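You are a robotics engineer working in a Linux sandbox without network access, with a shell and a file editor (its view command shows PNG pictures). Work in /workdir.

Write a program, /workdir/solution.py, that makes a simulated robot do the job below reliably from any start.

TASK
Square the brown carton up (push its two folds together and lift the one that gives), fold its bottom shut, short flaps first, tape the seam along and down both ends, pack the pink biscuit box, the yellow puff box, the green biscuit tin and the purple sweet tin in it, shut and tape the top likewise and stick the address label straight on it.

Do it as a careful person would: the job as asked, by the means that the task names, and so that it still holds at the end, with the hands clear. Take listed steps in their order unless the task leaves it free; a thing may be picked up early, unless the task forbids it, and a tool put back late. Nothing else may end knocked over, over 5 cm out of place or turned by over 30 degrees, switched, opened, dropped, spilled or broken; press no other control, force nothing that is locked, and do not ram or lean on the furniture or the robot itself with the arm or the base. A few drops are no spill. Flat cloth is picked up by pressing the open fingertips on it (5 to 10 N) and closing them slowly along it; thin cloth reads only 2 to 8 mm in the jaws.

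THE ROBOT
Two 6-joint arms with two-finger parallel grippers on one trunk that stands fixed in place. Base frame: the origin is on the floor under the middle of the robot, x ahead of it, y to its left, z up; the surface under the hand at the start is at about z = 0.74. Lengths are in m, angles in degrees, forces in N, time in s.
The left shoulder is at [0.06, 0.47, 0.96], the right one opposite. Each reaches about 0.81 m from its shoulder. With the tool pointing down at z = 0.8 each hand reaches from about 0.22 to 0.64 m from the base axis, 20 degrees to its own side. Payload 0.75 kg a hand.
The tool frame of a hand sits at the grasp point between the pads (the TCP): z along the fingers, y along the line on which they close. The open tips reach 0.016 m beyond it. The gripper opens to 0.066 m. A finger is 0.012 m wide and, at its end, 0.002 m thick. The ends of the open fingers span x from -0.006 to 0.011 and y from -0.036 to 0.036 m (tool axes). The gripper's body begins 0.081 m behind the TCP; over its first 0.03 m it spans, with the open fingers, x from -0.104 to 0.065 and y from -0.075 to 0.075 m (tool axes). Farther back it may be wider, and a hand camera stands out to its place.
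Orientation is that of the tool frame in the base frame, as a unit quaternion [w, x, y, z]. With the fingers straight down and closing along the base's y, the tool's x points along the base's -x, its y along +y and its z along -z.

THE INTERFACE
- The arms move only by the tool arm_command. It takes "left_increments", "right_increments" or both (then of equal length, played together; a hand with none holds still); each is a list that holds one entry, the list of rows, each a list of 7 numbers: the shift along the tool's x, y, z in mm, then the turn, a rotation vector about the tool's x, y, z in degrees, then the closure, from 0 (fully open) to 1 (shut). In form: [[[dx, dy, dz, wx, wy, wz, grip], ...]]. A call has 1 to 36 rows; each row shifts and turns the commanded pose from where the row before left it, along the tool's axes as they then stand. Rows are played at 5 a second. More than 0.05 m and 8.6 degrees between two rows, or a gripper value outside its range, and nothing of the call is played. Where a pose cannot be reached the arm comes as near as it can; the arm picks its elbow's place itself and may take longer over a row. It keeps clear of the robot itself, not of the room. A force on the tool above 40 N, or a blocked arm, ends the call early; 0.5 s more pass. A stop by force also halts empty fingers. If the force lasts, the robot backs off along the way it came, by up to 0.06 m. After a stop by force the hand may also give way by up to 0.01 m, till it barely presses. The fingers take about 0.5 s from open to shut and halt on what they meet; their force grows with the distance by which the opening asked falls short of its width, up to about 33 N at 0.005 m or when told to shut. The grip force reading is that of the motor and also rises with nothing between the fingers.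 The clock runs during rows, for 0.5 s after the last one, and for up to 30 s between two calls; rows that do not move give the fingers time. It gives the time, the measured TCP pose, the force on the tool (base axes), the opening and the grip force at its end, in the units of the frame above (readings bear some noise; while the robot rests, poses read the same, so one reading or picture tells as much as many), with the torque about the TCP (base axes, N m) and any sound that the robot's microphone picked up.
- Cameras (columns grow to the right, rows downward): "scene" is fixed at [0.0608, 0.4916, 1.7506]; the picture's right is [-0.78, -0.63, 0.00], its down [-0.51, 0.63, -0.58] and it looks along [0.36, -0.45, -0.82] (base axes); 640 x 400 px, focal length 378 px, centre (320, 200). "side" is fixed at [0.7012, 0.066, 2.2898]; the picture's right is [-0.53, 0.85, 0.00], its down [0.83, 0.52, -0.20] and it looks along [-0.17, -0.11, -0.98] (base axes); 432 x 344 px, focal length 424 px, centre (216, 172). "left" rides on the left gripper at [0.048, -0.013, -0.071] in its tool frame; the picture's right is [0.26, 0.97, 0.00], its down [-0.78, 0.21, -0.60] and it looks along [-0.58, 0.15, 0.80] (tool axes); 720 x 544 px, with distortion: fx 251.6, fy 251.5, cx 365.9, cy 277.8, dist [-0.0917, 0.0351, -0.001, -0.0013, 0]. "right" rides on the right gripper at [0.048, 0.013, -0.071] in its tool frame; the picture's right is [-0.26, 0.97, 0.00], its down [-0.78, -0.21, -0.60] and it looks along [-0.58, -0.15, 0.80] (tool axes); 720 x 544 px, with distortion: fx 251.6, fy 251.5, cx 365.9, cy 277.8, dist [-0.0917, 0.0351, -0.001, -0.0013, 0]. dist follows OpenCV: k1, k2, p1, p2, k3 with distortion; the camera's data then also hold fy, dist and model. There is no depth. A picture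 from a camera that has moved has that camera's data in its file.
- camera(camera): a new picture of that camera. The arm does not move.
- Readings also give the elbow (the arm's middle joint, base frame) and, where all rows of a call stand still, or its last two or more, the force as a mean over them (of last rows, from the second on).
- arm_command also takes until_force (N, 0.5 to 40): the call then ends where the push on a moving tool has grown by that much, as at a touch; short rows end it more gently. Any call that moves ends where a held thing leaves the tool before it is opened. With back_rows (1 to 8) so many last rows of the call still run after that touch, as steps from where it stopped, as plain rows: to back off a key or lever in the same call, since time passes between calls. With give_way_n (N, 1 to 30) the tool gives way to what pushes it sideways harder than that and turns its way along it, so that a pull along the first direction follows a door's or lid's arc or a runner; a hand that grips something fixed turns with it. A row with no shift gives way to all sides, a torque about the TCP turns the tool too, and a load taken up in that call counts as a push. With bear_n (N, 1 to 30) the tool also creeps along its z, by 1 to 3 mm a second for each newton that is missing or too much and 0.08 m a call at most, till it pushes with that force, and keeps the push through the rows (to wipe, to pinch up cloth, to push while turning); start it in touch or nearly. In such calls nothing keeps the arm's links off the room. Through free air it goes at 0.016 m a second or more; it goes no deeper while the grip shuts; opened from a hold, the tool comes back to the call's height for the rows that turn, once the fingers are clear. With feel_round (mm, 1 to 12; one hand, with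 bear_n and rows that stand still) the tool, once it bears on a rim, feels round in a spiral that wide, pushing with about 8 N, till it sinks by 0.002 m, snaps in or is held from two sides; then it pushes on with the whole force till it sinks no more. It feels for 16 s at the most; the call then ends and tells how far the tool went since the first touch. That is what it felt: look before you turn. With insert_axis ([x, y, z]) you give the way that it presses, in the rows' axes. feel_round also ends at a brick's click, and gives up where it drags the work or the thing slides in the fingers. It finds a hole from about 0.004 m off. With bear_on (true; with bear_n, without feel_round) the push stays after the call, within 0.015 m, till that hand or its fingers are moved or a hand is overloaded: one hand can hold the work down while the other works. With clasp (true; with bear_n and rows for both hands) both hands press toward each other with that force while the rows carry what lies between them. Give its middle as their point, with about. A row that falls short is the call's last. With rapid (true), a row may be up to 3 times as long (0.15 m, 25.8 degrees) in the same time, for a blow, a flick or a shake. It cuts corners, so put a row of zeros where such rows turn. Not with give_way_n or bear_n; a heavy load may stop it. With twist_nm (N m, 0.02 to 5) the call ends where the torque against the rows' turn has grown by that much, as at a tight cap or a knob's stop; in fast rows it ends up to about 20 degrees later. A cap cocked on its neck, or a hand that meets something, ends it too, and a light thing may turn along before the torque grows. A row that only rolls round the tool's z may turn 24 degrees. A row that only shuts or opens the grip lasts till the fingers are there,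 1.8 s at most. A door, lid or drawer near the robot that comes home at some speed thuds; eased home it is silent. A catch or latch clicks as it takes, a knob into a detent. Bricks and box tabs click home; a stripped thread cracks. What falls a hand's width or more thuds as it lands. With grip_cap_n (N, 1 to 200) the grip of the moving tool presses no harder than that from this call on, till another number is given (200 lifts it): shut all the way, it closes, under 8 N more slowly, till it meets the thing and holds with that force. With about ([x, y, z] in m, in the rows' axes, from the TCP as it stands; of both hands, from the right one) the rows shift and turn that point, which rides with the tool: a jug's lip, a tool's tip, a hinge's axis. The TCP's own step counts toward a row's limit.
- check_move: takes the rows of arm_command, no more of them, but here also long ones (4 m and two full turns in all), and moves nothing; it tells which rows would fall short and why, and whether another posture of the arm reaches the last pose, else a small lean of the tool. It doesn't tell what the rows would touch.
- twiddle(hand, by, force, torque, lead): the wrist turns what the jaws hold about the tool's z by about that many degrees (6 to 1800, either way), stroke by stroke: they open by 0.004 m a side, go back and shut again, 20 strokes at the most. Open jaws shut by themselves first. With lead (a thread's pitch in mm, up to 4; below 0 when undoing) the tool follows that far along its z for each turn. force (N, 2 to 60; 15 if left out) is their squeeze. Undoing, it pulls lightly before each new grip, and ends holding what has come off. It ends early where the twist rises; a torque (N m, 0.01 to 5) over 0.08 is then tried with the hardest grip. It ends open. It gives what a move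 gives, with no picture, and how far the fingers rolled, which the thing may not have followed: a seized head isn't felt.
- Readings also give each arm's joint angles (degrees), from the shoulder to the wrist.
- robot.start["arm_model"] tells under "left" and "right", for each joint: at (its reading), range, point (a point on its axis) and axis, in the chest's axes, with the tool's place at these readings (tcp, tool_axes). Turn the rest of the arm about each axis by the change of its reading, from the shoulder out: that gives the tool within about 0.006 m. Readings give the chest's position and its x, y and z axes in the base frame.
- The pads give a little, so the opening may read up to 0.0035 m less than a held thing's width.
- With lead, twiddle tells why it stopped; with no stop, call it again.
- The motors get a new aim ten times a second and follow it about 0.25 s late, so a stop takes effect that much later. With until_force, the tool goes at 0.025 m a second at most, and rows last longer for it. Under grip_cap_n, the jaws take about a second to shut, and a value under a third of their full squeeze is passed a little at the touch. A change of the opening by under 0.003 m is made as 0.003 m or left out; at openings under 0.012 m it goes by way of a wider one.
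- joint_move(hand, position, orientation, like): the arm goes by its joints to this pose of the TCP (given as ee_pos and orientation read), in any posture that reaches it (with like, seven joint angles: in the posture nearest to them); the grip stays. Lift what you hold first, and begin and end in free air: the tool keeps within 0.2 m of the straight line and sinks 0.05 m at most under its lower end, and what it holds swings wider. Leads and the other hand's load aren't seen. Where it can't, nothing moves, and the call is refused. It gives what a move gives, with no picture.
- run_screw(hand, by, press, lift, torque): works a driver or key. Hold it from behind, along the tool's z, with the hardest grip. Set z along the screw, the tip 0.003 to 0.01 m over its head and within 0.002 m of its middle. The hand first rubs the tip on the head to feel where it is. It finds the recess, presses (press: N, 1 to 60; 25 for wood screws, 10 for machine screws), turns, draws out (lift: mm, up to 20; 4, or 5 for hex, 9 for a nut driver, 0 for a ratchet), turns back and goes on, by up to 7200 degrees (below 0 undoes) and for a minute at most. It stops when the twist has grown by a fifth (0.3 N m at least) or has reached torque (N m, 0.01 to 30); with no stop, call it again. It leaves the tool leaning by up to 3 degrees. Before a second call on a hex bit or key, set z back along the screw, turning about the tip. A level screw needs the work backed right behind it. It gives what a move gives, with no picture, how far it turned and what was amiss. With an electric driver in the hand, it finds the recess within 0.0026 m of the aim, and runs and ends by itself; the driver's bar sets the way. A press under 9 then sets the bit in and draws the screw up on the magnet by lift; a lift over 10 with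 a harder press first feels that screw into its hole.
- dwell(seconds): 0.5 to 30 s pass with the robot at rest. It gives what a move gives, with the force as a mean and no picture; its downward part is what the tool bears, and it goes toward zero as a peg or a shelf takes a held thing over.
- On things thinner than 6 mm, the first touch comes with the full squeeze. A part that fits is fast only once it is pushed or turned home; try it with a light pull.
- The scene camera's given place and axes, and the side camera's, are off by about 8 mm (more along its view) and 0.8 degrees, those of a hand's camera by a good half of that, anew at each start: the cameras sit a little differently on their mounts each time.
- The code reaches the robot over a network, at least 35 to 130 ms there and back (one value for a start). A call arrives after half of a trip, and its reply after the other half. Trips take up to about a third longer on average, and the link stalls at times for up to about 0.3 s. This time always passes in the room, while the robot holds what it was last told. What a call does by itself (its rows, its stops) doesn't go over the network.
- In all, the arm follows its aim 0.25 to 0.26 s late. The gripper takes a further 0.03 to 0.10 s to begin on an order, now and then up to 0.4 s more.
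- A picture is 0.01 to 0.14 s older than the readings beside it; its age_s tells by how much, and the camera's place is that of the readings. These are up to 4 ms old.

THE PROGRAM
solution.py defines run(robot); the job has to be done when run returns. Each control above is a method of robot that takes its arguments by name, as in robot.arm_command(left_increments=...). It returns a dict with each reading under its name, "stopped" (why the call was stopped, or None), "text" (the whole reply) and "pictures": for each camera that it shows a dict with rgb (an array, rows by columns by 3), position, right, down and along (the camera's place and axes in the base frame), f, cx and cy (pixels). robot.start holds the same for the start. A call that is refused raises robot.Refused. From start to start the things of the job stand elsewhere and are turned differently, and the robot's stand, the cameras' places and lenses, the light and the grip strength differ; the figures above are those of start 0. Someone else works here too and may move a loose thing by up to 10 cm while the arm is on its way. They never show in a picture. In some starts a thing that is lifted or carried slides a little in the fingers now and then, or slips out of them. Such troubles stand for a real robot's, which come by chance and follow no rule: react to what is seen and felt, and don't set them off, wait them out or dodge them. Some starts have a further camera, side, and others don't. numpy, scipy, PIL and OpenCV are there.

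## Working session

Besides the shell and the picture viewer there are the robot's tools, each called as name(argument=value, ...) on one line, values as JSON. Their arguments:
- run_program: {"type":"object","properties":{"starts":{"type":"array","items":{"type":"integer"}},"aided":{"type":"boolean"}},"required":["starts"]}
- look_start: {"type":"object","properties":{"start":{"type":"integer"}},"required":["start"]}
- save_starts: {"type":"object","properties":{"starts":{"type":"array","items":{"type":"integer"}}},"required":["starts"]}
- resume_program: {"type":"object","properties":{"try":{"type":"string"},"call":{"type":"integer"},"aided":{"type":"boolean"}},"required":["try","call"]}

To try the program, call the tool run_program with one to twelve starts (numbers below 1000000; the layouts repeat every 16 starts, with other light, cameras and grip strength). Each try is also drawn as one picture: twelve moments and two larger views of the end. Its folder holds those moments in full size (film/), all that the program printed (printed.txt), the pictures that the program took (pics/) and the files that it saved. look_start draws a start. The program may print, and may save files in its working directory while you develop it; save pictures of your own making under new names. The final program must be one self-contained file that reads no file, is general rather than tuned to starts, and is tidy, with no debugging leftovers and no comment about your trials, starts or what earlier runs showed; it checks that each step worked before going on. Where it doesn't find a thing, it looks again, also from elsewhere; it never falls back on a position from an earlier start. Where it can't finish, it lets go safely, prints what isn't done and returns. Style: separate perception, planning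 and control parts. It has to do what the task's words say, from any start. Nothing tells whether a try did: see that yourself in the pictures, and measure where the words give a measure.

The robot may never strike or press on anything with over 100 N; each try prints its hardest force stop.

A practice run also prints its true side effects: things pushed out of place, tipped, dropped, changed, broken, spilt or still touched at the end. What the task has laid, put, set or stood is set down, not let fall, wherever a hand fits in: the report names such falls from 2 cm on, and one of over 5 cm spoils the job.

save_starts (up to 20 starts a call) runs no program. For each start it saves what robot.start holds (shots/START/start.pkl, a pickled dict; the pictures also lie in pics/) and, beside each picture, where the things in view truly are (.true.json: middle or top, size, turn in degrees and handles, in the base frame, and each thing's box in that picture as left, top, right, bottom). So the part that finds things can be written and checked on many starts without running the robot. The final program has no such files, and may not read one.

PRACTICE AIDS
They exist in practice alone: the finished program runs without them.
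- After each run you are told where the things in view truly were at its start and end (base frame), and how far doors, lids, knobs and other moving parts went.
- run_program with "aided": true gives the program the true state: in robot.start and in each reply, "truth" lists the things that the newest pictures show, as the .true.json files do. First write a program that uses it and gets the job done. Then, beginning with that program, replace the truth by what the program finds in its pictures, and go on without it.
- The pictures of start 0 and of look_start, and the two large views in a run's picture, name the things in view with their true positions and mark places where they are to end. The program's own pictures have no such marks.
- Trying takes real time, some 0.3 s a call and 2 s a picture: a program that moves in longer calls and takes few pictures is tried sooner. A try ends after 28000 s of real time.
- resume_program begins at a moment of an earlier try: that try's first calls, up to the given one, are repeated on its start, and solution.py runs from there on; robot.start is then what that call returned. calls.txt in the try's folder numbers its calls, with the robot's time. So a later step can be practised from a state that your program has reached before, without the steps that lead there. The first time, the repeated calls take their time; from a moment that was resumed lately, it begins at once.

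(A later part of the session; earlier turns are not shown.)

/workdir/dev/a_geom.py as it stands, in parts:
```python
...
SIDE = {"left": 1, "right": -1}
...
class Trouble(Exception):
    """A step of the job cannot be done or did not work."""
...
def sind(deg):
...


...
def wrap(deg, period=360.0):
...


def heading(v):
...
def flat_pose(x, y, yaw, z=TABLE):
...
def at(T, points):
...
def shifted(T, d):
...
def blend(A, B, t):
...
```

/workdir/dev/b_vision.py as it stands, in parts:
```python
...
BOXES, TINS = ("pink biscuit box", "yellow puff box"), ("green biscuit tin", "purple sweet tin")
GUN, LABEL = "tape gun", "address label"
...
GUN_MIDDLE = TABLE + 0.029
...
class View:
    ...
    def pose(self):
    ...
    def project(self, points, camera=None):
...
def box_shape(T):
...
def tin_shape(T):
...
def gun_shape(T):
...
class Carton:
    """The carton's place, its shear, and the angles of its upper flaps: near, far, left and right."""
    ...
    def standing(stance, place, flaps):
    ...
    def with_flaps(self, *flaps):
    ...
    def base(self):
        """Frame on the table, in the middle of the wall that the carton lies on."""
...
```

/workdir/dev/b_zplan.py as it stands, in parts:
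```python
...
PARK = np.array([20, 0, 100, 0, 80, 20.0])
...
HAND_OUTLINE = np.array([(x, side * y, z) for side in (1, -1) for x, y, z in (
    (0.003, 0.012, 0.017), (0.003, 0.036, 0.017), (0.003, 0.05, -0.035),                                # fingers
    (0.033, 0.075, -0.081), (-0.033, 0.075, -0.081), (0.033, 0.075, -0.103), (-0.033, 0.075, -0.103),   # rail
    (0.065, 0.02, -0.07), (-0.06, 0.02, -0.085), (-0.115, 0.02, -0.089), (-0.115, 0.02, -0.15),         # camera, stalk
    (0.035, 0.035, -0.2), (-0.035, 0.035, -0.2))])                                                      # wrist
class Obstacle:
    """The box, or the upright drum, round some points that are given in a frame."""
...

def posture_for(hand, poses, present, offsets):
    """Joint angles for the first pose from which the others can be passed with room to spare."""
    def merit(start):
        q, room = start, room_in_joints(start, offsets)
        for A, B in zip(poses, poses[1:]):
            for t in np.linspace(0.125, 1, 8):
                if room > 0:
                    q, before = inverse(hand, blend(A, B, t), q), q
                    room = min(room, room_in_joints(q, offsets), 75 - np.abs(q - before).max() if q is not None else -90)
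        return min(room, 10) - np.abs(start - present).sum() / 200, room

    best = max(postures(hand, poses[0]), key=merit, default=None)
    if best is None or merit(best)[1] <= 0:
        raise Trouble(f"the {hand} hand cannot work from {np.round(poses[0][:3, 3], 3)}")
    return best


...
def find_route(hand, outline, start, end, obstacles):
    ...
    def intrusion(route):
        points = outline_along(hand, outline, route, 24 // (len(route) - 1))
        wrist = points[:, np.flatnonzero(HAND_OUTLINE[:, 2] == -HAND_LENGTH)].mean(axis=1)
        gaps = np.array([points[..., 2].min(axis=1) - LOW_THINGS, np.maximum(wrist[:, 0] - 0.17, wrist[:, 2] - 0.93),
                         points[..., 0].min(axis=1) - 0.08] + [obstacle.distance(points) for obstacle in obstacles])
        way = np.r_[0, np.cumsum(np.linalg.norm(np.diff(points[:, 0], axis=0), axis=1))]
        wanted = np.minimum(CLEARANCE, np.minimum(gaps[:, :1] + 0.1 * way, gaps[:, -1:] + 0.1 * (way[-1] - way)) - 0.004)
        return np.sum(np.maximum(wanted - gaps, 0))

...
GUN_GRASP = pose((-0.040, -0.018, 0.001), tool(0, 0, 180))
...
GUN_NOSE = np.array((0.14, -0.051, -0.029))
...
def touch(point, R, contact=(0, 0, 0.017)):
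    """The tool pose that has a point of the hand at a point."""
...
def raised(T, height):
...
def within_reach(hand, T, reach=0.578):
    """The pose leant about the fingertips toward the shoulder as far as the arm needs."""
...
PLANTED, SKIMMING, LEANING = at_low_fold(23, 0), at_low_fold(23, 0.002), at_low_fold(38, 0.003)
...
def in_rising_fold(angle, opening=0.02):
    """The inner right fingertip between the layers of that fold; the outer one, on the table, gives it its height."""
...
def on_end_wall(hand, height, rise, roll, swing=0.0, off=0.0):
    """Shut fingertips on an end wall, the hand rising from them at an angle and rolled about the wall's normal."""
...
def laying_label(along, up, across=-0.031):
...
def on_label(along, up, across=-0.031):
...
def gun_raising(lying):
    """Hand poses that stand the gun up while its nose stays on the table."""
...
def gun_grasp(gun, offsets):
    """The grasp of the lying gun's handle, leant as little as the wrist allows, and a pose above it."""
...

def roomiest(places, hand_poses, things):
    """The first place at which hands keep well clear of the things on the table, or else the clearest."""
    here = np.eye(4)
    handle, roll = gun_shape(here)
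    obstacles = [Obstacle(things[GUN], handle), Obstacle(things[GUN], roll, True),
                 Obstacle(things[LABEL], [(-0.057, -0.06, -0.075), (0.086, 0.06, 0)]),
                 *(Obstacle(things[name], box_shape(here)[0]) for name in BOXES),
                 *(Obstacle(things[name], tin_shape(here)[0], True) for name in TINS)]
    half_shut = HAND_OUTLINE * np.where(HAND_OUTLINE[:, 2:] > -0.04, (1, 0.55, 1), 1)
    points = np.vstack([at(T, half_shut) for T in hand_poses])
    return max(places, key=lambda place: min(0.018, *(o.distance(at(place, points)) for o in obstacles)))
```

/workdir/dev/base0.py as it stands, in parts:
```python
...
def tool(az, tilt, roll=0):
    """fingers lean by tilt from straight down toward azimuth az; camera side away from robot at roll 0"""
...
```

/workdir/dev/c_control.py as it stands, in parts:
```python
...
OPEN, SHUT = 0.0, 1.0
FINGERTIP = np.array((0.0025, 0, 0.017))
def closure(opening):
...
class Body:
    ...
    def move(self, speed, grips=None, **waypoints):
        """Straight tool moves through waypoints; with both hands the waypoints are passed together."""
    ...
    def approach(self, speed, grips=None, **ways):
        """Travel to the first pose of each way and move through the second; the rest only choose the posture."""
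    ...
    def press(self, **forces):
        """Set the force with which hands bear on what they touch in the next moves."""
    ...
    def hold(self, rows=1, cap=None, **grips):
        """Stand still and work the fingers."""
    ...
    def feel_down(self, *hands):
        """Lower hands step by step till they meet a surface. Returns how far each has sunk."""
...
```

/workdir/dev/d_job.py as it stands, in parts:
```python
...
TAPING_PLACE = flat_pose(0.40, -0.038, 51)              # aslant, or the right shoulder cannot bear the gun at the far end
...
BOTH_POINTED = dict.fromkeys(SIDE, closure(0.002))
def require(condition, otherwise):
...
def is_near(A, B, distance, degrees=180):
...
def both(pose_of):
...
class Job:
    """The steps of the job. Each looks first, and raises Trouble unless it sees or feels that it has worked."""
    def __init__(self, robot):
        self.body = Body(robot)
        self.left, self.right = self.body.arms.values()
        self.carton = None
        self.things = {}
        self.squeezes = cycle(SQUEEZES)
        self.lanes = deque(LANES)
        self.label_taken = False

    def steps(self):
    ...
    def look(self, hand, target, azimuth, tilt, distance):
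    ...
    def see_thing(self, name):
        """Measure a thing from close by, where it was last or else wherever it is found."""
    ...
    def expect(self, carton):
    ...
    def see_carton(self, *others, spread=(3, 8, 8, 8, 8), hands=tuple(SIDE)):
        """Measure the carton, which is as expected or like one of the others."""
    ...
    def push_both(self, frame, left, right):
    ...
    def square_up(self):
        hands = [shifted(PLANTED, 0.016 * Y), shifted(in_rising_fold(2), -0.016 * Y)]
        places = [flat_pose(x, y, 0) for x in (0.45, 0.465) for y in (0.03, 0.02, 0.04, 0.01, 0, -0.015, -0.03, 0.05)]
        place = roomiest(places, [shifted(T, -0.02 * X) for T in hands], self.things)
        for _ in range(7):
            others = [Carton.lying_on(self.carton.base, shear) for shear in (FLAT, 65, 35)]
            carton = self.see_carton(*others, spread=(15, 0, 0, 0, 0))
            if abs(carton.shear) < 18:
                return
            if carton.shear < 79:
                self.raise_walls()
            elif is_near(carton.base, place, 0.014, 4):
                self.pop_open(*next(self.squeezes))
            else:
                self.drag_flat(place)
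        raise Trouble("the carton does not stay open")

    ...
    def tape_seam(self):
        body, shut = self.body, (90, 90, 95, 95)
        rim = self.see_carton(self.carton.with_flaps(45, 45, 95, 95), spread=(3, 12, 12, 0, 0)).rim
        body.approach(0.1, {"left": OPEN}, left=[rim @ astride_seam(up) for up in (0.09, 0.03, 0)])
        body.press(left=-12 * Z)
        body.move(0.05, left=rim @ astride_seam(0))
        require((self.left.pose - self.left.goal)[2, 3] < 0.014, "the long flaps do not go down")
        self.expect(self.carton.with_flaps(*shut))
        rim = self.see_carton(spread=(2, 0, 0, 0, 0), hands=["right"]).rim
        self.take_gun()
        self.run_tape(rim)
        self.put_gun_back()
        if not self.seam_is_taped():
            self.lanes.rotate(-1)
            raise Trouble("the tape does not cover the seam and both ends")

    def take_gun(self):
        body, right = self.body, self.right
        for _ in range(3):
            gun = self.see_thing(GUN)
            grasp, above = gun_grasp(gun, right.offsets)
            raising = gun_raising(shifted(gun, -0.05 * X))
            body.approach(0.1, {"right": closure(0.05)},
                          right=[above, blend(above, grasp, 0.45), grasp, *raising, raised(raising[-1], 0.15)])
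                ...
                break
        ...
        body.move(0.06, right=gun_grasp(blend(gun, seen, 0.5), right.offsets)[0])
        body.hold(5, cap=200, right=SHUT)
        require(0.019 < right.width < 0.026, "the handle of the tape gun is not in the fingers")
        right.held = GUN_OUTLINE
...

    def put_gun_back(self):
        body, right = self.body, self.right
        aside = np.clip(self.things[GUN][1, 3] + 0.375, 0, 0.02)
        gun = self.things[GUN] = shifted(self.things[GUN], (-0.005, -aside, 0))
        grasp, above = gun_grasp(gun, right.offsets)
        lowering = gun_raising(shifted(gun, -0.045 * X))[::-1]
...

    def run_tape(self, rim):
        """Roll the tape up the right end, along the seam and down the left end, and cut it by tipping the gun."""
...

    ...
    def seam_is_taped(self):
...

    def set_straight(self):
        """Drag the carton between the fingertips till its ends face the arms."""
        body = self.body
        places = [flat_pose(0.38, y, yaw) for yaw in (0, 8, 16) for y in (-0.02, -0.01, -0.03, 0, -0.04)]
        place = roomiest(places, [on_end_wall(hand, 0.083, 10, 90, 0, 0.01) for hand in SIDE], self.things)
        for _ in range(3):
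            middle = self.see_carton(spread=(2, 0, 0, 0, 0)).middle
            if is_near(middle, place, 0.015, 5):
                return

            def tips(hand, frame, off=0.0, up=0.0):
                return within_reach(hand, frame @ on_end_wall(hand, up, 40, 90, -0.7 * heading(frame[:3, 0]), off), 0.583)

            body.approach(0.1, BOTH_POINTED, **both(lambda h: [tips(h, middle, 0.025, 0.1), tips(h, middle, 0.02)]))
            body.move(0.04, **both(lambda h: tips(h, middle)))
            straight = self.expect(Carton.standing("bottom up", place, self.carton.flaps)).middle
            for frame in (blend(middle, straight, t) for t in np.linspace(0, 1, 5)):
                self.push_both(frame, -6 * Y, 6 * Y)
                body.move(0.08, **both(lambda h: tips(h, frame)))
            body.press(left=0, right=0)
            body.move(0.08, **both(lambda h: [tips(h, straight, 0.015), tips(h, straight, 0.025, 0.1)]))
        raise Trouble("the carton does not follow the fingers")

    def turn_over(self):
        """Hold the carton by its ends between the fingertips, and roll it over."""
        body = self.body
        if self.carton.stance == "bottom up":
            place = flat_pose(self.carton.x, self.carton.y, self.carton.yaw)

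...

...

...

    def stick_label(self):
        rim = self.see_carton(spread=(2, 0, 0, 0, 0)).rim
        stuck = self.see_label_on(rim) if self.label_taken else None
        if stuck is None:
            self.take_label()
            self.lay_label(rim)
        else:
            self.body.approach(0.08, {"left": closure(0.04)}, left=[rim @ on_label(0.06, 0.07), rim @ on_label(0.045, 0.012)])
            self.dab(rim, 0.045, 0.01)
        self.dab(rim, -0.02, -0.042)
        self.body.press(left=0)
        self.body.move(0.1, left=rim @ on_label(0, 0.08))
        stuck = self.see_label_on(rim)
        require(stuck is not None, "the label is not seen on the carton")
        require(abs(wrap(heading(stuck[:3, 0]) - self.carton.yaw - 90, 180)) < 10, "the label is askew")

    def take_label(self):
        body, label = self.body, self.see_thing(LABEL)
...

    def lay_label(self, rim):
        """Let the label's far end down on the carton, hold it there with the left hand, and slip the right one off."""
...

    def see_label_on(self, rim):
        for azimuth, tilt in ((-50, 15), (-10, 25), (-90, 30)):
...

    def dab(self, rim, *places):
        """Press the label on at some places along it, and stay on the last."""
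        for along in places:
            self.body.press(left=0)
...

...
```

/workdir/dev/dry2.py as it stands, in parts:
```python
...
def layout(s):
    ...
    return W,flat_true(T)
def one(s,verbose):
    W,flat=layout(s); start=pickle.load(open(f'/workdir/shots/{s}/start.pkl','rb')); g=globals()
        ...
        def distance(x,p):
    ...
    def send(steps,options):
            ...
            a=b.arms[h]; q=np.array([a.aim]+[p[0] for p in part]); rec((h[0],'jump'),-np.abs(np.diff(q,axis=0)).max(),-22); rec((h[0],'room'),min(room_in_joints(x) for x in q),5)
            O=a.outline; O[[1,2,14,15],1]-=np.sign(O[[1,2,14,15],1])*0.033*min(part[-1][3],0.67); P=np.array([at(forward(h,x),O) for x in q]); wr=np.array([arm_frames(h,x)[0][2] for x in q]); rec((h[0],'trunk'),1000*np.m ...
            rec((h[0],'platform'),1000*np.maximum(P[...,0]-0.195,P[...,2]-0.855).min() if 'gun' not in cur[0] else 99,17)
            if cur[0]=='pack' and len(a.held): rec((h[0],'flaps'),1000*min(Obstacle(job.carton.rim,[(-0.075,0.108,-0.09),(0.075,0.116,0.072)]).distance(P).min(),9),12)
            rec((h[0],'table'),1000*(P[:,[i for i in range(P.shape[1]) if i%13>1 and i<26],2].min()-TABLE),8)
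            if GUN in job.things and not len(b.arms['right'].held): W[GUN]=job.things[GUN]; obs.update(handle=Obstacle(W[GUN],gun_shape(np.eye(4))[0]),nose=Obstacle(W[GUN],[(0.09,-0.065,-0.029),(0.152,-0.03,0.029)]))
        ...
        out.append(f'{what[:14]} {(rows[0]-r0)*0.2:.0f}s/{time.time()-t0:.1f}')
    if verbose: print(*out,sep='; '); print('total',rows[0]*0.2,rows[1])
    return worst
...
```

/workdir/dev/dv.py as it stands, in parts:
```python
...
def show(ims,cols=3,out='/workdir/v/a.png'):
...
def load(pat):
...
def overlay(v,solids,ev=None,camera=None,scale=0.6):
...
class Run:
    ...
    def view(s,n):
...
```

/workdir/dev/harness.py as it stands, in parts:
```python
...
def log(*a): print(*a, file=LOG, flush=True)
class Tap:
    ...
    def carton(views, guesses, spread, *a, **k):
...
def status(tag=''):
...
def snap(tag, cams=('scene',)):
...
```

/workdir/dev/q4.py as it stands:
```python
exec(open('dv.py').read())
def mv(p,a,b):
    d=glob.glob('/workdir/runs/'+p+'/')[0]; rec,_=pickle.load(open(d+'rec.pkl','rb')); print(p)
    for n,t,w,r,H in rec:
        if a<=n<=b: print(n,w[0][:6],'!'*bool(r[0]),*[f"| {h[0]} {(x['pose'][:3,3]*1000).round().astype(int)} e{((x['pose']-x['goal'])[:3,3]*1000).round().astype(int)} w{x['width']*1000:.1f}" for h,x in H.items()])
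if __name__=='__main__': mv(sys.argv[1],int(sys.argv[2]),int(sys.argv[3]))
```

```bash
cd /workdir/dev; cat > q9.py <<'E'
exec(open('dv.py').read())
def ok(gun):
    o=np.zeros(6); grasp,above=gun_grasp(gun,o); r=gun_raising(shifted(gun,-0.05*X))
    try: posture_for('right',[above,blend(above,grasp,.45),grasp,*r,raised(r[-1],.15)],PARK,o); return True
    except Trouble: return False
for x in (0.30,0.36,0.41,0.46,0.52,0.56):
    print(x,[(y,(lambda a:(min(a),max(a)) if a else None)([a for a in range(-45,75,6) if ok(flat_pose(x,y,a,GUN_MIDDLE))])) for y in (-0.57,-0.47,-0.41,-0.35,-0.25)])
E
time python3 q9.py; python3 q4.py 108_start117 128 136; grep -n "thing.*tape gun" ../runs/10[78]*/log.txt | grep -v None | awk '{print $1}' | wc -l; for d in ../runs/10[678]*/; do echo -n "$(basename $d): "; grep "thing.*tape gun" $d/log.txt | sed -E 's/.*true \[([^]]*)\] yaw ([^ ]*).*/\1 \2/' | grep -v thing| uniq | sed 's/, 0.7[0-9]*//' | tr '\n' '|'; echo; done
```

```text
0.3 [(-0.57, None), (-0.47, None), (-0.41, (-33, 69)), (-0.35, (-39, 69)), (-0.25, (-15, 69))]
0.36 [(-0.57, (-45, -33)), (-0.47, (-45, 57)), (-0.41, (-45, 69)), (-0.35, (-45, 69)), (-0.25, (-39, 69))]
0.41 [(-0.57, (-45, 9)), (-0.47, (-45, 57)), (-0.41, (-45, 63)), (-0.35, (-45, 69)), (-0.25, (-39, 69))]
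0.46 [(-0.57, (-45, 21)), (-0.47, (-45, 51)), (-0.41, (-45, 63)), (-0.35, (-45, 69)), (-0.25, (-45, 69))]
0.52 [(-0.57, (-45, 33)), (-0.47, (-45, 51)), (-0.41, (-45, 57)), (-0.35, (-45, 69)), (-0.25, (-45, 63))]
0.56 [(-0.57, (-45, 27)), (-0.47, (-45, 45)), (-0.41, (-45, 51)), (-0.35, (-45, 51)), (-0.25, (-45, 57))]
108_start117
130 reach_  | l [445 179 867] e[0 0 0] w6.5 | r [ 448 -255  870] e[-1  0  0] w20.3
131 reach_  | l [446 179 766] e[1 1 1] w6.5 | r [ 448 -254  768] e[0 0 1] w20.3
132 reach_  | l [446 180 762] e[1 1 1] w6.5 | r [ 449 -254  767] e[1 1 2] w20.0
133 reach_  | l [445 180 759] e[0 1 0] w6.5 | r [ 449 -253  767] e[1 1 4] w19.5
134 reach_  | l [444 180 757] e[-1  1  0] w6.5
135 reach_  | l [444 180 756] e[-1  1  2] w6.5
136 pop_op  | l [441 159 757] e[-4 -4  0] w6.5 | r [ 440 -227  765] e[-8 12 -1] w20.3
81
106_start101: 0.358, -0.353 10.0|
106_start103: 0.361, -0.394 8.0|0.364, -0.393 8.0|
106_start104: 0.36, -0.37 10.0|0.372, -0.368 10.0|
106_start105: 0.36, -0.37 10.0|0.359, -0.372 10.0|0.358, -0.376 10.0|
106_start106: 0.46, -0.37 10.0|0.459, -0.375 10.0|
106_start107: 0.36, -0.47 10.0|0.359, -0.472 10.0|
106_start111: 0.46, -0.47 10.0|0.466, -0.468 10.0|
106_start96: 0.41, -0.42 10.0|0.409, -0.42 10.0|
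106_start97: 0.46, -0.37 10.0|0.472, -0.37 8.0|0.471, -0.374 8.0|
106_start98: 0.46, -0.37 10.0|0.458, -0.373 10.0|
107_start103: 0.361, -0.394 8.0|0.359, -0.394 8.0|
107_start114: 0.46, -0.37 10.0|0.464, -0.37 10.0|
107_start115: 0.459, -0.405 10.0|0.458, -0.405 10.0|
107_start117: 0.358, -0.353 10.0|
107_start120: 0.36, -0.37 10.0|0.367, -0.376 10.0|
107_start121: 0.36, -0.37 10.0|0.359, -0.375 10.0|0.37, -0.375 11.0|0.37, -0.374 10.0|
107_start15: 0.46, -0.47 10.0|0.463, -0.475 11.0|0.462, -0.473 10.0|0.459, -0.474 8.0|
107_start96: 0.41, -0.42 10.0|0.408, -0.42 11.0|
108_start117: 0.358, -0.353 10.0|0.358, -0.353 11.0|0.362, -0.373 10.0|
108_start121: 0.36, -0.37 10.0|0.36, -0.375 9.0|0.362, -0.377 8.0|
108_start122: 0.46, -0.37 10.0|0.455, -0.364 8.0|
108_start123: 0.36, -0.47 10.0|0.363, -0.468 10.0|
108_start124: 0.41, -0.42 10.0|
108_start125: 0.41, -0.42 10.0|0.411, -0.419 10.0|0.51, -0.322 -87.0|
108_start126: 0.46, -0.37 10.0|0.46, -0.371 10.0|0.464, -0.37 10.0|
108_start15: 0.46, -0.47 10.0|0.463, -0.472 11.0|
real	0m19.938s
user	0m19.987s
sys	0m0.068s
```

```bash
cd /workdir/dev; ls ../runs/108_start117/state_1[0-3]*; cat > x9.py <<'E'
RESUME='/workdir/runs/108_start117/state_128.pkl'
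def EXPERIMENT(job):
    b=job.body; base=job.carton.base@pose(-0.02*X)
    log(base[:3,3], job.things[GUN][:3,3])
    b.approach(0.12,{'right':closure(0.02)},right=[base@shifted(in_rising_fold(2),(0,-0.016,up)) for up in (0.11,0.007)])
    b.feel_down('right'); status()
    v=job.look('left',(0.44,-0.27,0.79),-100,60,0.25); snap('x',('scene',))
    pickle.dump((v.pose,job.right.pose,job.right.width),open('o.pkl','wb'))
E
./mk x9.py; grep -n "> pop_open" ../runs/108_start117/log.txt
```

```text
../runs/108_start117/state_102.pkl
../runs/108_start117/state_110.pkl
../runs/108_start117/state_114.pkl
../runs/108_start117/state_129.pkl
../runs/108_start117/state_137.pkl
16:  > pop_open  call 129 t=179
27:  > pop_open  call 166 t=222
```

```bash
cd /workdir/dev; sed -i 's/state_128/state_129/' x9.py; ./mk x9.py
```

```text
(no output)
```

resume_program(try="108_start117", call=129, aided=true)

```text
start 117: the program ran to its end; ended at 192 s after 13 calls; force stops 0; side effects: none; picture: runs/109_start117/film.png
truly, at the start (base frame, m): brown carton middle [0.361, 0.01, 0.742], turned -92.0 degrees; pink biscuit box middle [0.347, 0.359, 0.766], turned -81.0 degrees; brown carton inside top [0.319, 0.011, 0.818], turned -92.0 degrees; yellow puff box middle [0.442, 0.374, 0.766], turned -81.0 degrees; green biscuit tin middle [0.364, 0.252, 0.766], turned -81.0 degrees; purple sweet tin middle [0.459, 0.267, 0.766], turned -81.0 degrees; address label middle [0.57, -0.331, 0.815], turned -89.0 degrees; brown carton back wall middle [0.355, -0.14, 0.751], turned to 178.0 degrees (shut 90.0, open 0.0); brown carton left wall middle [0.362, 0.045, 0.748], turned to 2.0 degrees (shut 90.0, open 0.0); brown carton back bottom flap middle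 [0.269, -0.137, 0.751], turned to 0.0 degrees (shut 90.0, open 0.0); brown carton front bottom flap middle [0.274, 0.013, 0.742], turned to 0.0 degrees (shut 90.0, open 0.0); brown carton back top flap middle [0.441, -0.143, 0.751], turned to 0.0 degrees (shut 90.0, open 0.0); brown carton right wall middle [0.354, -0.175, 0.744], turned to 2.0 degrees (shut 90.0, open 0.0); brown carton left bottom flap middle [0.28, 0.048, 0.748], turned to 0.0 degrees (shut 90.0, open 0.0); brown carton front top flap middle [0.447, 0.007, 0.742], turned to 0.0 degrees (shut 90.0, open 0.0); brown carton left top flap middle [0.444, 0.042, 0.748], turned to 0.0 degrees (shut 90.0, open 0.0)
truly, at the end (base frame, m): pink biscuit box middle [0.347, 0.359, 0.766], turned -81.0 degrees; yellow puff box middle [0.442, 0.374, 0.766], turned -81.0 degrees; green biscuit tin middle [0.364, 0.252, 0.766], turned -81.0 degrees; purple sweet tin middle [0.459, 0.267, 0.766], turned -81.0 degrees; address label middle [0.57, -0.331, 0.815], turned -89.0 degrees; brown carton right wall middle [0.466, -0.142, 0.744], turned to 2.0 degrees (shut 90.0, open 0.0); brown carton back wall middle [0.465, -0.107, 0.751], turned to 178.0 degrees (shut 90.0, open 0.0); brown carton right bottom flap middle [0.384, -0.143, 0.744], turned to -0.0 degrees (shut 90.0, open 0.0); blue tape gun middle [0.354, -0.36, 0.769], turned 9.0 degrees; brown carton back bottom flap middle [0.379, -0.108, 0.751], turned to 0.0 degrees (shut 90.0, open 0.0); brown carton back top flap middle [0.552, -0.105, 0.751], turned to 0.0 degrees (shut 90.0, open 0.0); label feeder middle [0.596, -0.331, 0.777], turned -89.0 degrees; brown carton front bottom flap middle [0.377, 0.042, 0.742], turned to 0.1 degrees (shut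 90.0, open 0.0); brown carton left wall middle [0.462, 0.078, 0.748], turned to 2.0 degrees (shut 90.0, open 0.0); brown carton left bottom flap middle [0.38, 0.077, 0.748], turned to 0.0 degrees (shut 90.0, open 0.0); brown carton left top flap middle [0.545, 0.08, 0.748], turned to 0.0 degrees (shut 90.0, open 0.0)
truly, parts that move: brown carton back wall turns from 90 (shut) to 0 (open) degrees: 178 at the start, 178 to 178 on the way, 178 at the end; brown carton left wall turns from 90 (shut) to 0 (open) degrees: 2 at the start, 2 to 2 on the way, 2 at the end; brown carton back bottom flap turns from 90 (shut) to 0 (open) degrees: 0 at the start, 0 to 0 on the way, 0 at the end; brown carton front bottom flap turns from 90 (shut) to 0 (open) degrees: 0 at the start, 0 to 0.1 on the way, 0.1 at the end; brown carton back top flap turns from 90 (shut) to 0 (open) degrees: 0 at the start, 0 to 0 on the way, 0 at the end; brown carton right wall turns from 90 (shut) to 0 (open) degrees: 2 at the start, 2 to 2 on the way, 2 at the end; brown carton left bottom flap turns from 90 (shut) to 0 (open) degrees: 0 at the start, 0 to 0 on the way, 0 at the end; brown carton front top flap turns from 90 (shut) to 0 (open) degrees: 0 at the start, 0 to 0 on the way, 0 at the end
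```

```bash
cd /workdir/dev; cat ../runs/109_start117/log.txt | cut -c1-200; rm -f ../v/a.png; cat > q10.py <<'E'
exec(open('dv.py').read())
R=Run('109'); n=max(R.vs); v=R.view(n); _,T,w=pickle.load(open(R.d+'o.pkl','rb'))
im=overlay(v,None,scale=1)[::-1,::-1].copy()
half=HAND_OUTLINE*np.where(HAND_OUTLINE[:,2:]>-0.04,(1,0.55,1),1)
for p in v.project(at(T,half)): cv2.circle(im,tuple(np.int32(p).tolist()),1,(255,0,0),-1)
c=np.int32(v.project(T[:3,3])); im=im[max(0,c[1]-110):c[1]+110,max(0,c[0]-130):c[0]+130]
show([cv2.resize(im[::-1,::-1],None,fx=3,fy=3,interpolation=cv2.INTER_CUBIC)])
E
python3 q10.py
```

```text
[0.444 0.038 0.74 ] [ 0.357 -0.355  0.769]
    138  l p [0.389 0.076 0.961] err [-0.   0.2 -1.9] F [2.4, -2.7, -1.4] w 0.066
    138  r p [ 0.449 -0.249  0.758] err [0.8 5.1 7.8] F [-6.3, -2.4, 17.0] w 0.0195
    snap 142 x mid [ 0.464 -0.032  0.746] yaw 1.0 tilt 0 bbf=0 btf=0 bw=178 fbf=0 ftf=0 lbf=0 ltf~0 lw=2 rbf=-0 rtf~-0 rw=2  [0.466, -0.142, 0.744]
end 142 192.1 mid [ 0.464 -0.032  0.746] yaw 1.0 tilt 0 bbf=0 btf=0 bw=178 fbf=0 ftf=0 lbf=0 ltf~0 lw=2 rbf=-0 rtf~-0 rw=2 
```

View /workdir/v/a.png

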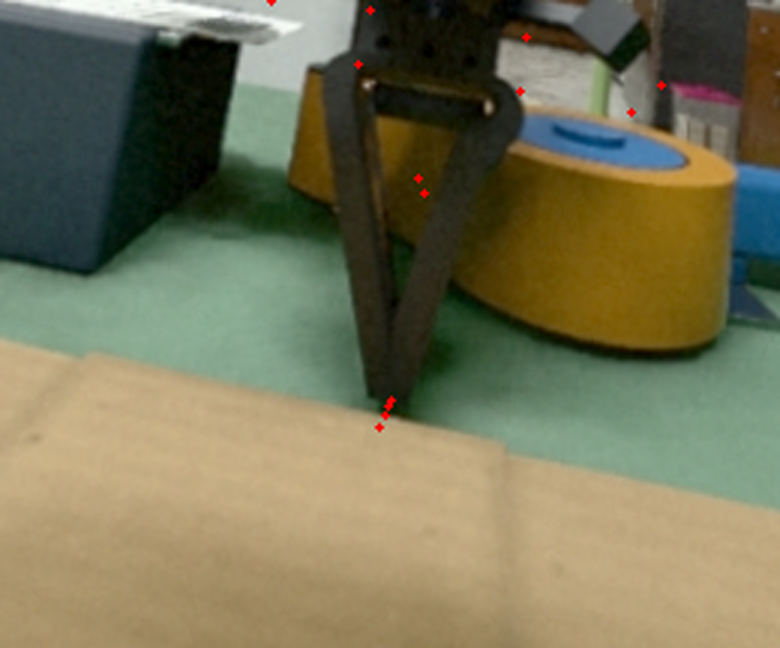

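```bash
cd /workdir/dev; python3 - <<'E'
import re
s=open('b_zplan.py').read()
s=s.replace("""    (0.003, 0.012, 0.017), (0.003, 0.036, 0.017), (0.003, 0.05, -0.035),                                # fingers
""","""    (0.003, 0.012, 0.017), (0.003, 0.036, 0.017), (0.02, 0.05, -0.035), (-0.015, 0.05, -0.035),         # fingers
    (0.026, 0.06, -0.06), (-0.022, 0.06, -0.06),
""")
a=s.index("def roomiest(")
s=s[:a]+'''def obstacles_among(things):
    here = np.eye(4)
    solids = {GUN: zip(gun_shape(here), (False, True)), LABEL: [([(-0.057, -0.06, -0.075), (0.086, 0.06, 0)], False)],
              **dict.fromkeys(BOXES, [(box_shape(here)[0], False)]), **dict.fromkeys(TINS, [(tin_shape(here)[0], True)])}
    return [Obstacle(place, *solid) for name, place in things.items() for solid in solids[name]]


def roomiest(places, hand_poses, things):
    """The first place at which hands keep well clear of the things on the table, or else the clearest."""
    obstacles = obstacles_among(things)
    outer_faces = (HAND_OUTLINE[:, 2] > -0.065) & (np.abs(HAND_OUTLINE[:, 1]) > 0.03)
    half_shut = HAND_OUTLINE - 0.022 * np.outer(outer_faces * np.sign(HAND_OUTLINE[:, 1]), Y)
    points = np.vstack([at(T, half_shut) for T in hand_poses])
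    return max(places, key=lambda place: min(0.018, *(o.distance(at(place, points)) for o in obstacles)))
'''
open('b_zplan.py','w').write(s)
d=open('dry2.py').read()
d=d.replace("O[[1,2,14,15],1]-=np.sign(O[[1,2,14,15],1])","FI=[1,2,3,4,5,17,18,19,20,21]; O[FI,1]-=np.sign(O[FI,1])").replace("i%13>1 and i<26","i%16>1 and i<32")
open('dry2.py','w').write(d)
E
cat > q11.py <<'E'
src=open('dry2.py').read(); exec(src[:src.index('def one(')])
of=(HAND_OUTLINE[:,2]>-0.065)&(np.abs(HAND_OUTLINE[:,1])>0.03); hs=HAND_OUTLINE-0.022*np.outer(of*np.sign(HAND_OUTLINE[:,1]),Y)
H=[shifted(PLANTED,0.016*Y),shifted(in_rising_fold(2),-0.016*Y)]
for s in (5,8,9,7,13,2):
    W,_=layout(s); O=obstacles_among(W); print(s,[(n[:3],W[n][:2,3].round(2).tolist()) for n in W])
    for x in (0.41,0.43,0.445,0.46,0.475,0.49):
        print('  ',x,[tuple(int(1000*min(o.distance(at(flat_pose(x,y,0)@T,hs)) for o in O)) for T in H) for y in (-0.015,0,0.015,0.03,0.045,0.06)])
E
python3 q11.py
```

```text
5 [('pin', [0.35, 0.36]), ('yel', [0.44, 0.37]), ('gre', [0.36, 0.25]), ('pur', [0.46, 0.27]), ('add', [0.57, -0.33]), ('tap', [0.36, -0.35])]
   0.41 [(17, -10), (17, -10), (17, -10), (13, -10), (11, -3), (3, 9)]
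   0.43 [(22, -10), (17, -10), (17, -10), (16, -10), (12, 0), (1, 9)]
   0.445 [(25, -10), (18, -10), (17, -10), (17, -6), (12, 5), (0, 9)]
   0.46 [(28, -6), (20, -6), (18, -2), (17, 4), (13, 9), (3, 12)]
   0.475 [(23, 8), (17, 3), (17, 3), (16, 3), (12, 2), (0, 2)]
   0.49 [(21, 0), (17, -1), (17, -3), (16, -3), (12, -3), (2, -3)]
8 [('pin', [0.29, 0.35]), ('yel', [0.29, 0.45]), ('gre', [0.4, 0.35]), ('pur', [0.4, 0.45]), ('add', [0.56, -0.34]), ('tap', [0.36, -0.47])]
   0.41 [(97, 16), (83, 19), (70, 22), (56, 22), (42, 22), (30, 22)]
   0.43 [(96, 16), (82, 19), (69, 20), (55, 20), (41, 20), (28, 20)]
   0.445 [(97, 16), (84, 18), (71, 18), (57, 18), (43, 18), (31, 18)]
   0.46 [(100, 7), (87, 6), (75, 6), (61, 5), (48, 5), (37, 5)]
   0.475 [(105, 1), (92, -3), (81, -3), (68, -3), (56, -3), (45, -3)]
   0.49 [(111, -11), (99, -11), (88, -11), (76, -11), (65, -11), (56, -7)]
9 [('pin', [0.43, 0.44]), ('yel', [0.42, 0.34]), ('gre', [0.33, 0.45]), ('pur', [0.32, 0.35]), ('add', [0.56, -0.33]), ('tap', [0.36, -0.37])]
   0.41 [(87, -10), (73, -10), (59, -10), (45, 0), (32, 9), (22, 15)]
   0.43 [(85, -10), (72, -10), (57, -10), (43, 1), (31, 9), (21, 15)]
   0.445 [(86, -10), (73, -10), (60, -4), (46, 8), (34, 9), (24, 16)]
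   0.46 [(88, -6), (75, -1), (61, 6), (47, 9), (34, 13), (23, 12)]
   0.475 [(87, 8), (74, 2), (59, 1), (45, 0), (32, 0), (22, -2)]
   0.49 [(85, -3), (72, -4), (58, -5), (44, -7), (31, -8), (21, -9)]
7 [('pin', [0.46, 0.38]), ('yel', [0.41, 0.29]), ('gre', [0.36, 0.43]), ('pur', [0.32, 0.34]), ('add', [0.57, -0.42]), ('tap', [0.36, -0.39])]
   0.41 [(28, -10), (20, -6), (18, 8), (18, 11), (14, 16), (11, 16)]
   0.43 [(38, -10), (30, -3), (21, 9), (18, 11), (18, 16), (10, 16)]
   0.445 [(35, -8), (25, 3), (19, 9), (18, 14), (17, 16), (11, 16)]
   0.46 [(29, 3), (21, 9), (18, 11), (18, 16), (14, 16), (7, 17)]
   0.475 [(28, 1), (20, 3), (18, 4), (18, 6), (18, 8), (14, 20)]
   0.49 [(34, -3), (27, -3), (22, -3), (19, -3), (18, 4), (19, 19)]
13 [('pin', [0.42, 0.46]), ('yel', [0.46, 0.37]), ('gre', [0.32, 0.42]), ('pur', [0.36, 0.33]), ('add', [0.62, -0.41]), ('tap', [0.41, -0.35])]
   0.41 [(77, -10), (64, -10), (50, -10), (37, -10), (26, -2), (18, 9)]
   0.43 [(83, -10), (70, -10), (57, -10), (46, -10), (35, -5), (27, 9)]
   0.445 [(89, -10), (77, -10), (65, -10), (55, -10), (45, -2), (34, 9)]
   0.46 [(97, -10), (86, -10), (74, -10), (60, -10), (46, -5), (33, 9)]
   0.475 [(102, -10), (89, -10), (76, -10), (62, -10), (49, -4), (37, 9)]
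   0.49 [(106, -10), (93, -10), (81, -10), (68, -10), (54, 1), (42, 9)]
2 [('pin', [0.37, 0.39]), ('yel', [0.47, 0.39]), ('gre', [0.37, 0.28]), ('pur', [0.47, 0.28]), ('add', [0.65, -0.34]), ('tap', [0.46, -0.37])]
   0.41 [(33, 11), (22, 10), (17, 12), (17, 16), (17, 16), (12, 16)]
   0.43 [(33, -7), (21, -2), (17, 5), (17, 9), (17, 12), (12, 16)]
   0.445 [(34, -10), (23, -10), (17, -5), (17, 6), (16, 9), (12, 16)]
   0.46 [(38, -10), (27, -10), (20, -10), (17, 0), (17, 9), (12, 13)]
   0.475 [(37, -10), (26, -10), (19, -10), (17, -2), (17, 9), (12, 13)]
   0.49 [(33, -10), (22, -10), (17, -10), (17, -1), (16, 9), (12, 15)]
```

```bash
cd /workdir/dev; python3 - <<'E'
s=open('b_zplan.py').read()
a=s.index("def roomiest(")
s=s[:a]+'''def room_at(place, hand_poses, things):
    """How far half-shut hands, posed in a frame, keep from the things on the table."""
    outer_faces = (HAND_OUTLINE[:, 2] > -0.065) & (np.abs(HAND_OUTLINE[:, 1]) > 0.03)
    half_shut = HAND_OUTLINE - 0.022 * np.outer(outer_faces * np.sign(HAND_OUTLINE[:, 1]), Y)
    points = np.vstack([at(place @ T, half_shut) for T in hand_poses])
    return min(obstacle.distance(points) for obstacle in obstacles_among(things))


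def roomiest(places, hand_poses, things):
    """The first place at which the hands have room enough, or else the best."""
    return max(places, key=lambda place: min(0.016, room_at(place, hand_poses, things)))


def gun_dragging(gun, home, obstacles):
    """The lying gun's way to its place, bowed and timed so that it keeps clear of obstacles."""
    outline = np.vstack([*gun_shape(np.eye(4)), GUN_NOSE * (1, 1, 0)])

    def clearance(way):
        points = np.array([at(frame, outline) for frame in way])
        gaps = np.min([points[..., 0].min(axis=1) - 0.2, *(obstacle.distance(points) for obstacle in obstacles)], axis=0)
        return np.minimum(gaps, 0.015).sum()

    return max(([shifted(pose(blend(gun, home, t)[:3, 3], blend(gun, home, t ** delay)[:3, :3]),
                         np.array((x, y, 0)) * sind(180 * t)) for t in np.linspace(0, 1, 13)]
                for x in (0, -0.04, 0.04) for y in (0, -0.04, 0.04) for delay in (1, 0.5, 2)), key=clearance)
'''
open('b_zplan.py','w').write(s)

s=open('d_job.py').read()
s=s.replace("""        hands = [shifted(PLANTED, 0.016 * Y), shifted(in_rising_fold(2), -0.016 * Y)]
        places = [flat_pose(x, y, 0) for x in (0.45, 0.465) for y in (0.03, 0.02, 0.04, 0.01, 0, -0.015, -0.03, 0.05)]
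        place = roomiest(places, [shifted(T, -0.02 * X) for T in hands], self.things)
        for _ in range(7):
""","""        hands = [shifted(PLANTED, (-0.02, 0.016, 0)), shifted(in_rising_fold(2), (-0.02, -0.016, 0))]
        places = [flat_pose(x, y, 0) for x in (0.45, 0.465, 0.475) for y in (0.03, 0.045, 0.015, 0.06, 0.052, 0, -0.02)]
        place = roomiest(places, hands, self.things)
        room = min(0.004, room_at(place, hands, self.things) - 0.005)
        for _ in range(9):
""").replace("""            elif is_near(carton.base, place, 0.014, 4):""","""            elif is_near(carton.base, place, 0.014, 4) and room_at(carton.base, hands, self.things) > room:""")
open('d_job.py','w').write(s)
d=open('dry2.py').read()
d=d.replace("    if verbose: print(*out","    print(s,PL,end='; ')\n    if verbose: print(*out")
open('dry2.py','w').write(d)
E
time python3 dry2.py
```

```text
0 [(0.45, 0.03, 0), (0.38, -0.03, 0)]; 1 [(0.45, 0.06, 0), (0.38, -0.02, 0)]; 2 [(0.45, 0.052, 0), (0.38, -0.02, 0)]; 3 [(0.45, 0.06, 0), (0.38, -0.02, 0)]; 4 [(0.45, 0.03, 0), (0.38, -0.02, 0)]; 5 [(0.475, 0.045, 0), (0.38, -0.04, 16)]; 6 [(0.45, 0.03, 0), (0.38, -0.02, 0)]; 7 [(0.45, 0.045, 0), (0.38, -0.02, 0)]; 8 [(0.45, 0.03, 0), (0.38, -0.02, 0)]; 9 [(0.465, 0.06, 0), (0.38, -0.02, 0)]; 10 [(0.45, 0.03, 0), (0.38, -0.02, 0)]; 11 [(0.45, 0.03, 0), (0.38, -0.03, 0)]; 12 [(0.45, 0.03, 0), (0.38, -0.02, 0)]; 13 [(0.465, 0.06, 0), (0.38, -0.02, 0)]; 14 [(0.45, 0.03, 0), (0.38, -0.02, 0)]; 15 [(0.45, 0.052, 0), (0.38, -0.03, 0)]; take_gun r feeder {2: 2, 0: 6} 2
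put_gun_back r room {1: 3, 2: 3, 3: 3, 4: 3, 6: 3} 16
run_tape r platform {0: 3, 1: 3, 2: 3, 3: 3, 4: 3} 16
take_label r nose {0: 4, 3: 4, 7: 4, 13: 4} 4
take_label r label {0: 0, 1: 0, 2: 0, 3: 0, 4: 0} 16
take_gun r room {4: 4, 6: 4, 10: 4, 14: 4, 1: 5} 8
put_gun_back r feeder {2: 7} 1
turn_over l green  {5: 5} 1
turn_over l platform {5: -9} 1
turn_over r roll {5: 7} 1
drag_flat l platform {7: -5} 1
pack l platform {8: 13} 1
drag_flat r platform {9: 17} 1
[('left', np.float64(0.5)), ('right', np.float64(0.41)), ('right', np.float64(0.44))]
real	1m16.512s
user	1m15.958s
sys	0m0.409s
```

```bash
cd /workdir/dev; python3 - <<'E'
s=open('b_zplan.py').read()
s=s.replace("""                         points[..., 0].min(axis=1) - 0.08] + [obstacle.distance(points) for obstacle in obstacles])""","""                         points[..., 0].min(axis=1) - 0.08] + [o.distance(points) for o in (PLATFORM, *obstacles)])""")
s=s.replace("""def posture_for(hand""","""PLATFORM = Obstacle(np.eye(4), [(-0.3, -0.8, 0), (0.19, 0.8, 0.845)])       # that the arms stand on


def posture_for(hand""",1)
s=s.replace("""        gaps = np.min([points[..., 0].min(axis=1) - 0.2, *(obstacle.distance(points) for obstacle in obstacles)], axis=0)
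        return np.minimum(gaps, 0.015).sum()
""","""        return np.minimum(np.min([o.distance(points) for o in (PLATFORM, *obstacles)], axis=0), 0.015).sum()
""")
open('b_zplan.py','w').write(s)

s=open('d_job.py').read()
s=s.replace("""        self.label_taken = False
""","""        self.gun_home = None
        self.label_taken = False
""",1)
# taping
s=s.replace("""        body, shut = self.body, (90, 90, 95, 95)
        rim = self.see_carton(self.carton.with_flaps(45, 45, 95, 95), spread=(3, 12, 12, 0, 0)).rim
        body.approach""","""        body, shut = self.body, (90, 90, 95, 95)
        self.tidy_gun()
        carton = self.see_carton(self.carton.with_flaps(45, 45, 95, 95), spread=(3, 12, 12, 0, 0))
        if min(carton.flaps[:2]) > 78 and self.seam_is_taped():
            return
        if not is_near(carton.middle, TAPING_PLACE, 0.03, 10):
            self.drag_carton(TAPING_PLACE)
        rim = self.carton.rim
        body.approach""")
s=s.replace("""        self.put_gun_back()
        if not self.seam_is_taped():""","""        self.put_gun_back()
        self.tidy_gun()
        if not self.seam_is_taped():""")
s=s.replace("""        body.hold(5, cap=200, right=SHUT)
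        require(0.019 <""","""        self.gun_home = self.gun_home if self.gun_home is not None else gun
        body.hold(5, cap=200, right=SHUT)
        require(0.019 <""")
s=s.replace("""        aside = np.clip(self.things[GUN][1, 3] + 0.375, 0, 0.02)
        gun = self.things[GUN] = shifted(self.things[GUN], (-0.005, -aside, 0))
""","""        aside = np.clip(self.gun_home[1, 3] + 0.375, 0, 0.02)
        gun = self.things[GUN] = shifted(self.gun_home, (-0.005, -aside, 0))
""")
s=s.replace("""    def run_tape(self, rim):""","""    def tidy_gun(self):
        \"\"\"See that the tape gun lies where it was taken from; if it has fallen elsewhere, drag it there.\"\"\"
        body, home = self.body, self.gun_home
        for _ in range(4):
            gun = None if home is None else self.see_thing(GUN)
            if home is None or is_near(gun, home, 0.032, 12):
                return
            others = {name: place for name, place in self.things.items() if name == LABEL}
            way = gun_dragging(gun, home, [body.obstacles["carton"], *obstacles_among(others)])
            poses = handle_way(way, self.right)
            body.approach(0.1, {"right": closure(0.05)}, right=[within_reach("right", raised(poses[0], 0.1)), *poses])
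            body.hold(5, cap=200, right=SHUT)
            require(0.019 < self.right.width < 0.026, "the handle of the tape gun is not in the fingers")
            body.move(0.05, right=poses)
            self.things[GUN] = way[len(poses) - 1]
            body.hold(4, right=closure(0.05))
            body.move(0.1, right=within_reach("right", raised(poses[-1], 0.1)))
        raise Trouble("the tape gun is not back in its place")

    def run_tape(self, rim):""")
# carton dragging
a=s.index("    def set_straight(self):"); b=s.index("    def turn_over(self):")
s=s[:a]+'''    def set_straight(self):
        places = [flat_pose(0.38, y, yaw) for yaw in (0, 8, 16) for y in (-0.02, -0.01, -0.03, 0, -0.04)]
        self.see_carton(spread=(2, 0, 0, 0, 0))
        self.drag_carton(roomiest(places, [on_end_wall(hand, 0.083, 10, 90, 0, 0.01) for hand in SIDE], self.things))

    def drag_carton(self, place):
        """Drag the standing carton to a place between the fingertips."""
        body = self.body

        def tips(hand, frame, off=0.0, up=0.0):
            return within_reach(hand, frame @ on_end_wall(hand, up, 40, 90, -0.7 * heading(frame[:3, 0]), off), 0.583)

        for _ in range(3):
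            middle = self.carton.middle
            if is_near(middle, place, 0.015, 5):
                return
            body.approach(0.1, BOTH_POINTED, **both(lambda h: [tips(h, middle, 0.025, 0.1), tips(h, middle, 0.02)]))
            body.move(0.04, **both(lambda h: tips(h, middle)))
            end = self.expect(Carton.standing(self.carton.stance, place, self.carton.flaps)).middle
            for frame in (blend(middle, end, t) for t in np.linspace(0, 1, 5)):
                self.push_both(frame, -6 * Y, 6 * Y)
                body.move(0.08, **both(lambda h: tips(h, frame)))
            body.press(left=0, right=0)
            body.move(0.08, **both(lambda h: [tips(h, end, 0.015), tips(h, end, 0.025, 0.1)]))
            self.see_carton(spread=(2, 0, 0, 0, 0))
        require(is_near(self.carton.middle, place, 0.02, 7), "the carton does not follow the fingers")

'''+s[b:]
open('d_job.py','w').write(s)

s=open('b_zplan.py').read()
s=s.replace('''def gun_dragging(''','''def handle_way(frames, arm):
    """Poses of a hand on the lying gun's handle, for as many of the gun's frames as the wrist can follow."""
    for count in range(len(frames), 2, -2):
        for roll in (180, 0):
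            grasp = pose(GUN_GRASP[:3, 3], tool(0, 0, roll))
            poses = [within_reach(arm.hand, frame @ grasp) for frame in frames[:count]]
            with suppress(Trouble):
                posture_for(arm.hand, [within_reach(arm.hand, raised(poses[0], 0.1)), *poses], arm.aim, arm.offsets)
                return poses
    raise Trouble("the tape gun lies out of reach")


def gun_dragging(''')
open('b_zplan.py','w').write(s)
E
grep -n "gun_home" d_job.py; ls ../runs/108_start125/state_5[5-9]*
```

```text
57:        self.gun_home = None
344:        self.gun_home = self.gun_home if self.gun_home is not None else gun
357:        aside = np.clip(self.gun_home[1, 3] + 0.375, 0, 0.02)
358:        gun = self.things[GUN] = shifted(self.gun_home, (-0.005, -aside, 0))
371:        body, home = self.body, self.gun_home
../runs/108_start125/state_558.pkl
../runs/108_start125/state_561.pkl
../runs/108_start125/state_569.pkl
../runs/108_start125/state_571.pkl
../runs/108_start125/state_581.pkl
../runs/108_start125/state_584.pkl
../runs/108_start125/state_592.pkl
../runs/108_start125/state_593.pkl
```

```bash
cd /workdir/dev; python3 - <<'E'
s=open('d_job.py').read()
s=s.replace("""        self.gun_home = self.gun_home if self.gun_home is not None else gun
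""","""        self.gun_home = shifted(gun, -np.clip(gun[1, 3] + 0.375, 0, 0.02) * Y)
""")
s=s.replace("""        aside = np.clip(self.gun_home[1, 3] + 0.375, 0, 0.02)
        gun = self.things[GUN] = shifted(self.gun_home, (-0.005, -aside, 0))
""","""        gun = self.things[GUN] = shifted(self.gun_home, -0.005 * X)
""")
a=s.index("    def tidy_gun(self):"); b=s.index("    def run_tape(")
s=s[:a]+'''    def tidy_gun(self):
        """See that the tape gun lies where it was taken from; if it has fallen elsewhere, drag it there."""
        body = self.body
        if self.gun_home is None:
            return
        for _ in range(4):
            gun = self.see_thing(GUN)
            if is_near(gun, self.gun_home, 0.02, 10):
                self.gun_home = None
                return
            obstacles = [body.obstacles["carton"], *obstacles_among({LABEL: self.things[LABEL]})]
            way = gun_dragging(gun, self.gun_home, obstacles)
            poses = handle_way(way, self.right)
            body.approach(0.1, {"right": closure(0.05)}, right=[within_reach("right", raised(poses[0], 0.1)), *poses])
            body.hold(5, cap=200, right=SHUT)
            require(0.019 < self.right.width < 0.026, "the handle of the tape gun is not in the fingers")
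            self.things[GUN] = way[len(poses) - 1]
            body.move(0.05, right=poses)
            body.hold(4, right=closure(0.05))
            body.move(0.1, right=within_reach("right", raised(poses[-1], 0.1)))
        raise Trouble("the tape gun is not back in its place")

'''+s[b:]
a=s.index("    def stick_label(self):"); b=s.index("    def take_label(")
s=s[:a]+'''    def stick_label(self):
        body, carton = self.body, self.see_carton(spread=(2, 0, 0, 0, 0))
        if not is_near(carton.middle, TAPING_PLACE, 0.04, 15):
            self.drag_carton(TAPING_PLACE)
        if self.label_taken and self.see_label_on(self.carton.rim) is not None:
            self.hold_label_down()
        else:
            self.take_label()
            self.lay_label()
        self.dab(-0.02, -0.042)
        body.press(left=0)
        body.move(0.1, left=self.carton.rim @ on_label(0, 0.08))
        stuck = self.see_label_on(self.see_carton(spread=(2, 0, 0, 0, 0)).rim)
        require(stuck is not None, "the label is not seen on the carton")
        require(abs(wrap(heading(stuck[:3, 0]) - self.carton.yaw - 90, 180)) < 8, "the label is askew")

'''+s[b:]
a=s.index("    def lay_label(self"); b=s.index("    def see_label_on(")
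s=s[:a]+'''    def lay_label(self):
        """Let the label's far end down on the carton, hold it there with the left hand, and slip the right one off."""
        body = self.body
        for _ in range(3):
            rim = self.carton.rim
            laying = [within_reach("right", rim @ laying_label(*place), 0.592) for place in (
                (-0.04, 0.15), (-0.026, 0.085), (-0.024, 0.06), (-0.036, 0.035), (-0.042, 0.008))]
            body.approach(0.08, right=laying)
            if is_near(rim, self.see_carton(spread=(2, 0, 0, 0, 0), hands=["left"]).rim, 0.01, 3):
                break
            body.move(0.08, right=laying[0])
        body.move(0.04, right=laying[1:])
        self.hold_label_down()
        body.move(0.03, right=raised(laying[-1], 0.003), grips={"right": closure(0.012)})
        body.hold(3, right=closure(0.012))
        body.move(0.03, right=within_reach("right", rim @ laying_label(-0.085, 0.016), 0.588))
        body.move(0.1, right=within_reach("right", rim @ touch((-0.08, -0.13, 0.08), tool(90, 45, 90), FINGERTIP)))

    def hold_label_down(self):
        self.body.approach(0.08, {"left": closure(0.04)},
                           left=[self.carton.rim @ on_label(*place) for place in ((0.06, 0.07), (0.045, 0.012))])
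        self.dab(0.045, 0.01)

'''+s[b:]
s=s.replace('''    def dab(self, rim, *places):
        """Press the label on at some places along it, and stay on the last."""
''','''    def dab(self, *places):
        """Press the label on at some places along it, and stay on the last."""
        rim = self.carton.rim
''')
open('d_job.py','w').write(s)
E
cat > x9.py <<'E'
RESUME='/workdir/runs/108_start125/state_569.pkl'
_ts=Job.tape_seam; _once=[]
def ts(s):
    if not _once: _once.append(1); s.gun_home=shifted(s.things[GUN],0.005*X)
    return _ts(s)
Job.tape_seam=ts
E
./mk x9.py; sed -n 179,190p ../runs/108_start125/log.txt | cut -c1-120
```

```text
      ! 561 840.9 stopped in row 10 (right hand): the held thing left the tool; the commanded pose is now the measured o
  TROUBLE 561 stopped in row 10 (right hand): the held thing left the tool; the commanded pose is now the measured one [
    561  l p [0.401 0.044 0.902] err [-0.4 -1.7  0.3] F [1.2, -1.5, -0.6] w 0.0015
    561  r p [ 0.375 -0.389  0.862] err [0. 0. 0.] F [-0.4, -0.4, 0.3] w 0.0
  > let_go  call 561 t=841
  > park  call 569 t=850
== 16 tape the top
  > tape_seam  call 571 t=857
    carton [574, 575] ('upright', [0.405, -0.049], [50, -2, 87, 86, 95, 95]) (317, 8, 100) 0.3s | mid [ 0.403 -0.046  0.
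    carton [581] ('upright', [0.409, -0.052], [49, -3, 90, 90, 95, 95]) (105, 6, 50) 0.1s | mid [ 0.406 -0.05   0.79 ] y
  > take_gun  call 581 t=866
    thing 584 tape gun (array([ 0.512, -0.324,  0.769]), -87) true [0.51, -0.322, 0.769] yaw -87.0 tilt 0
```

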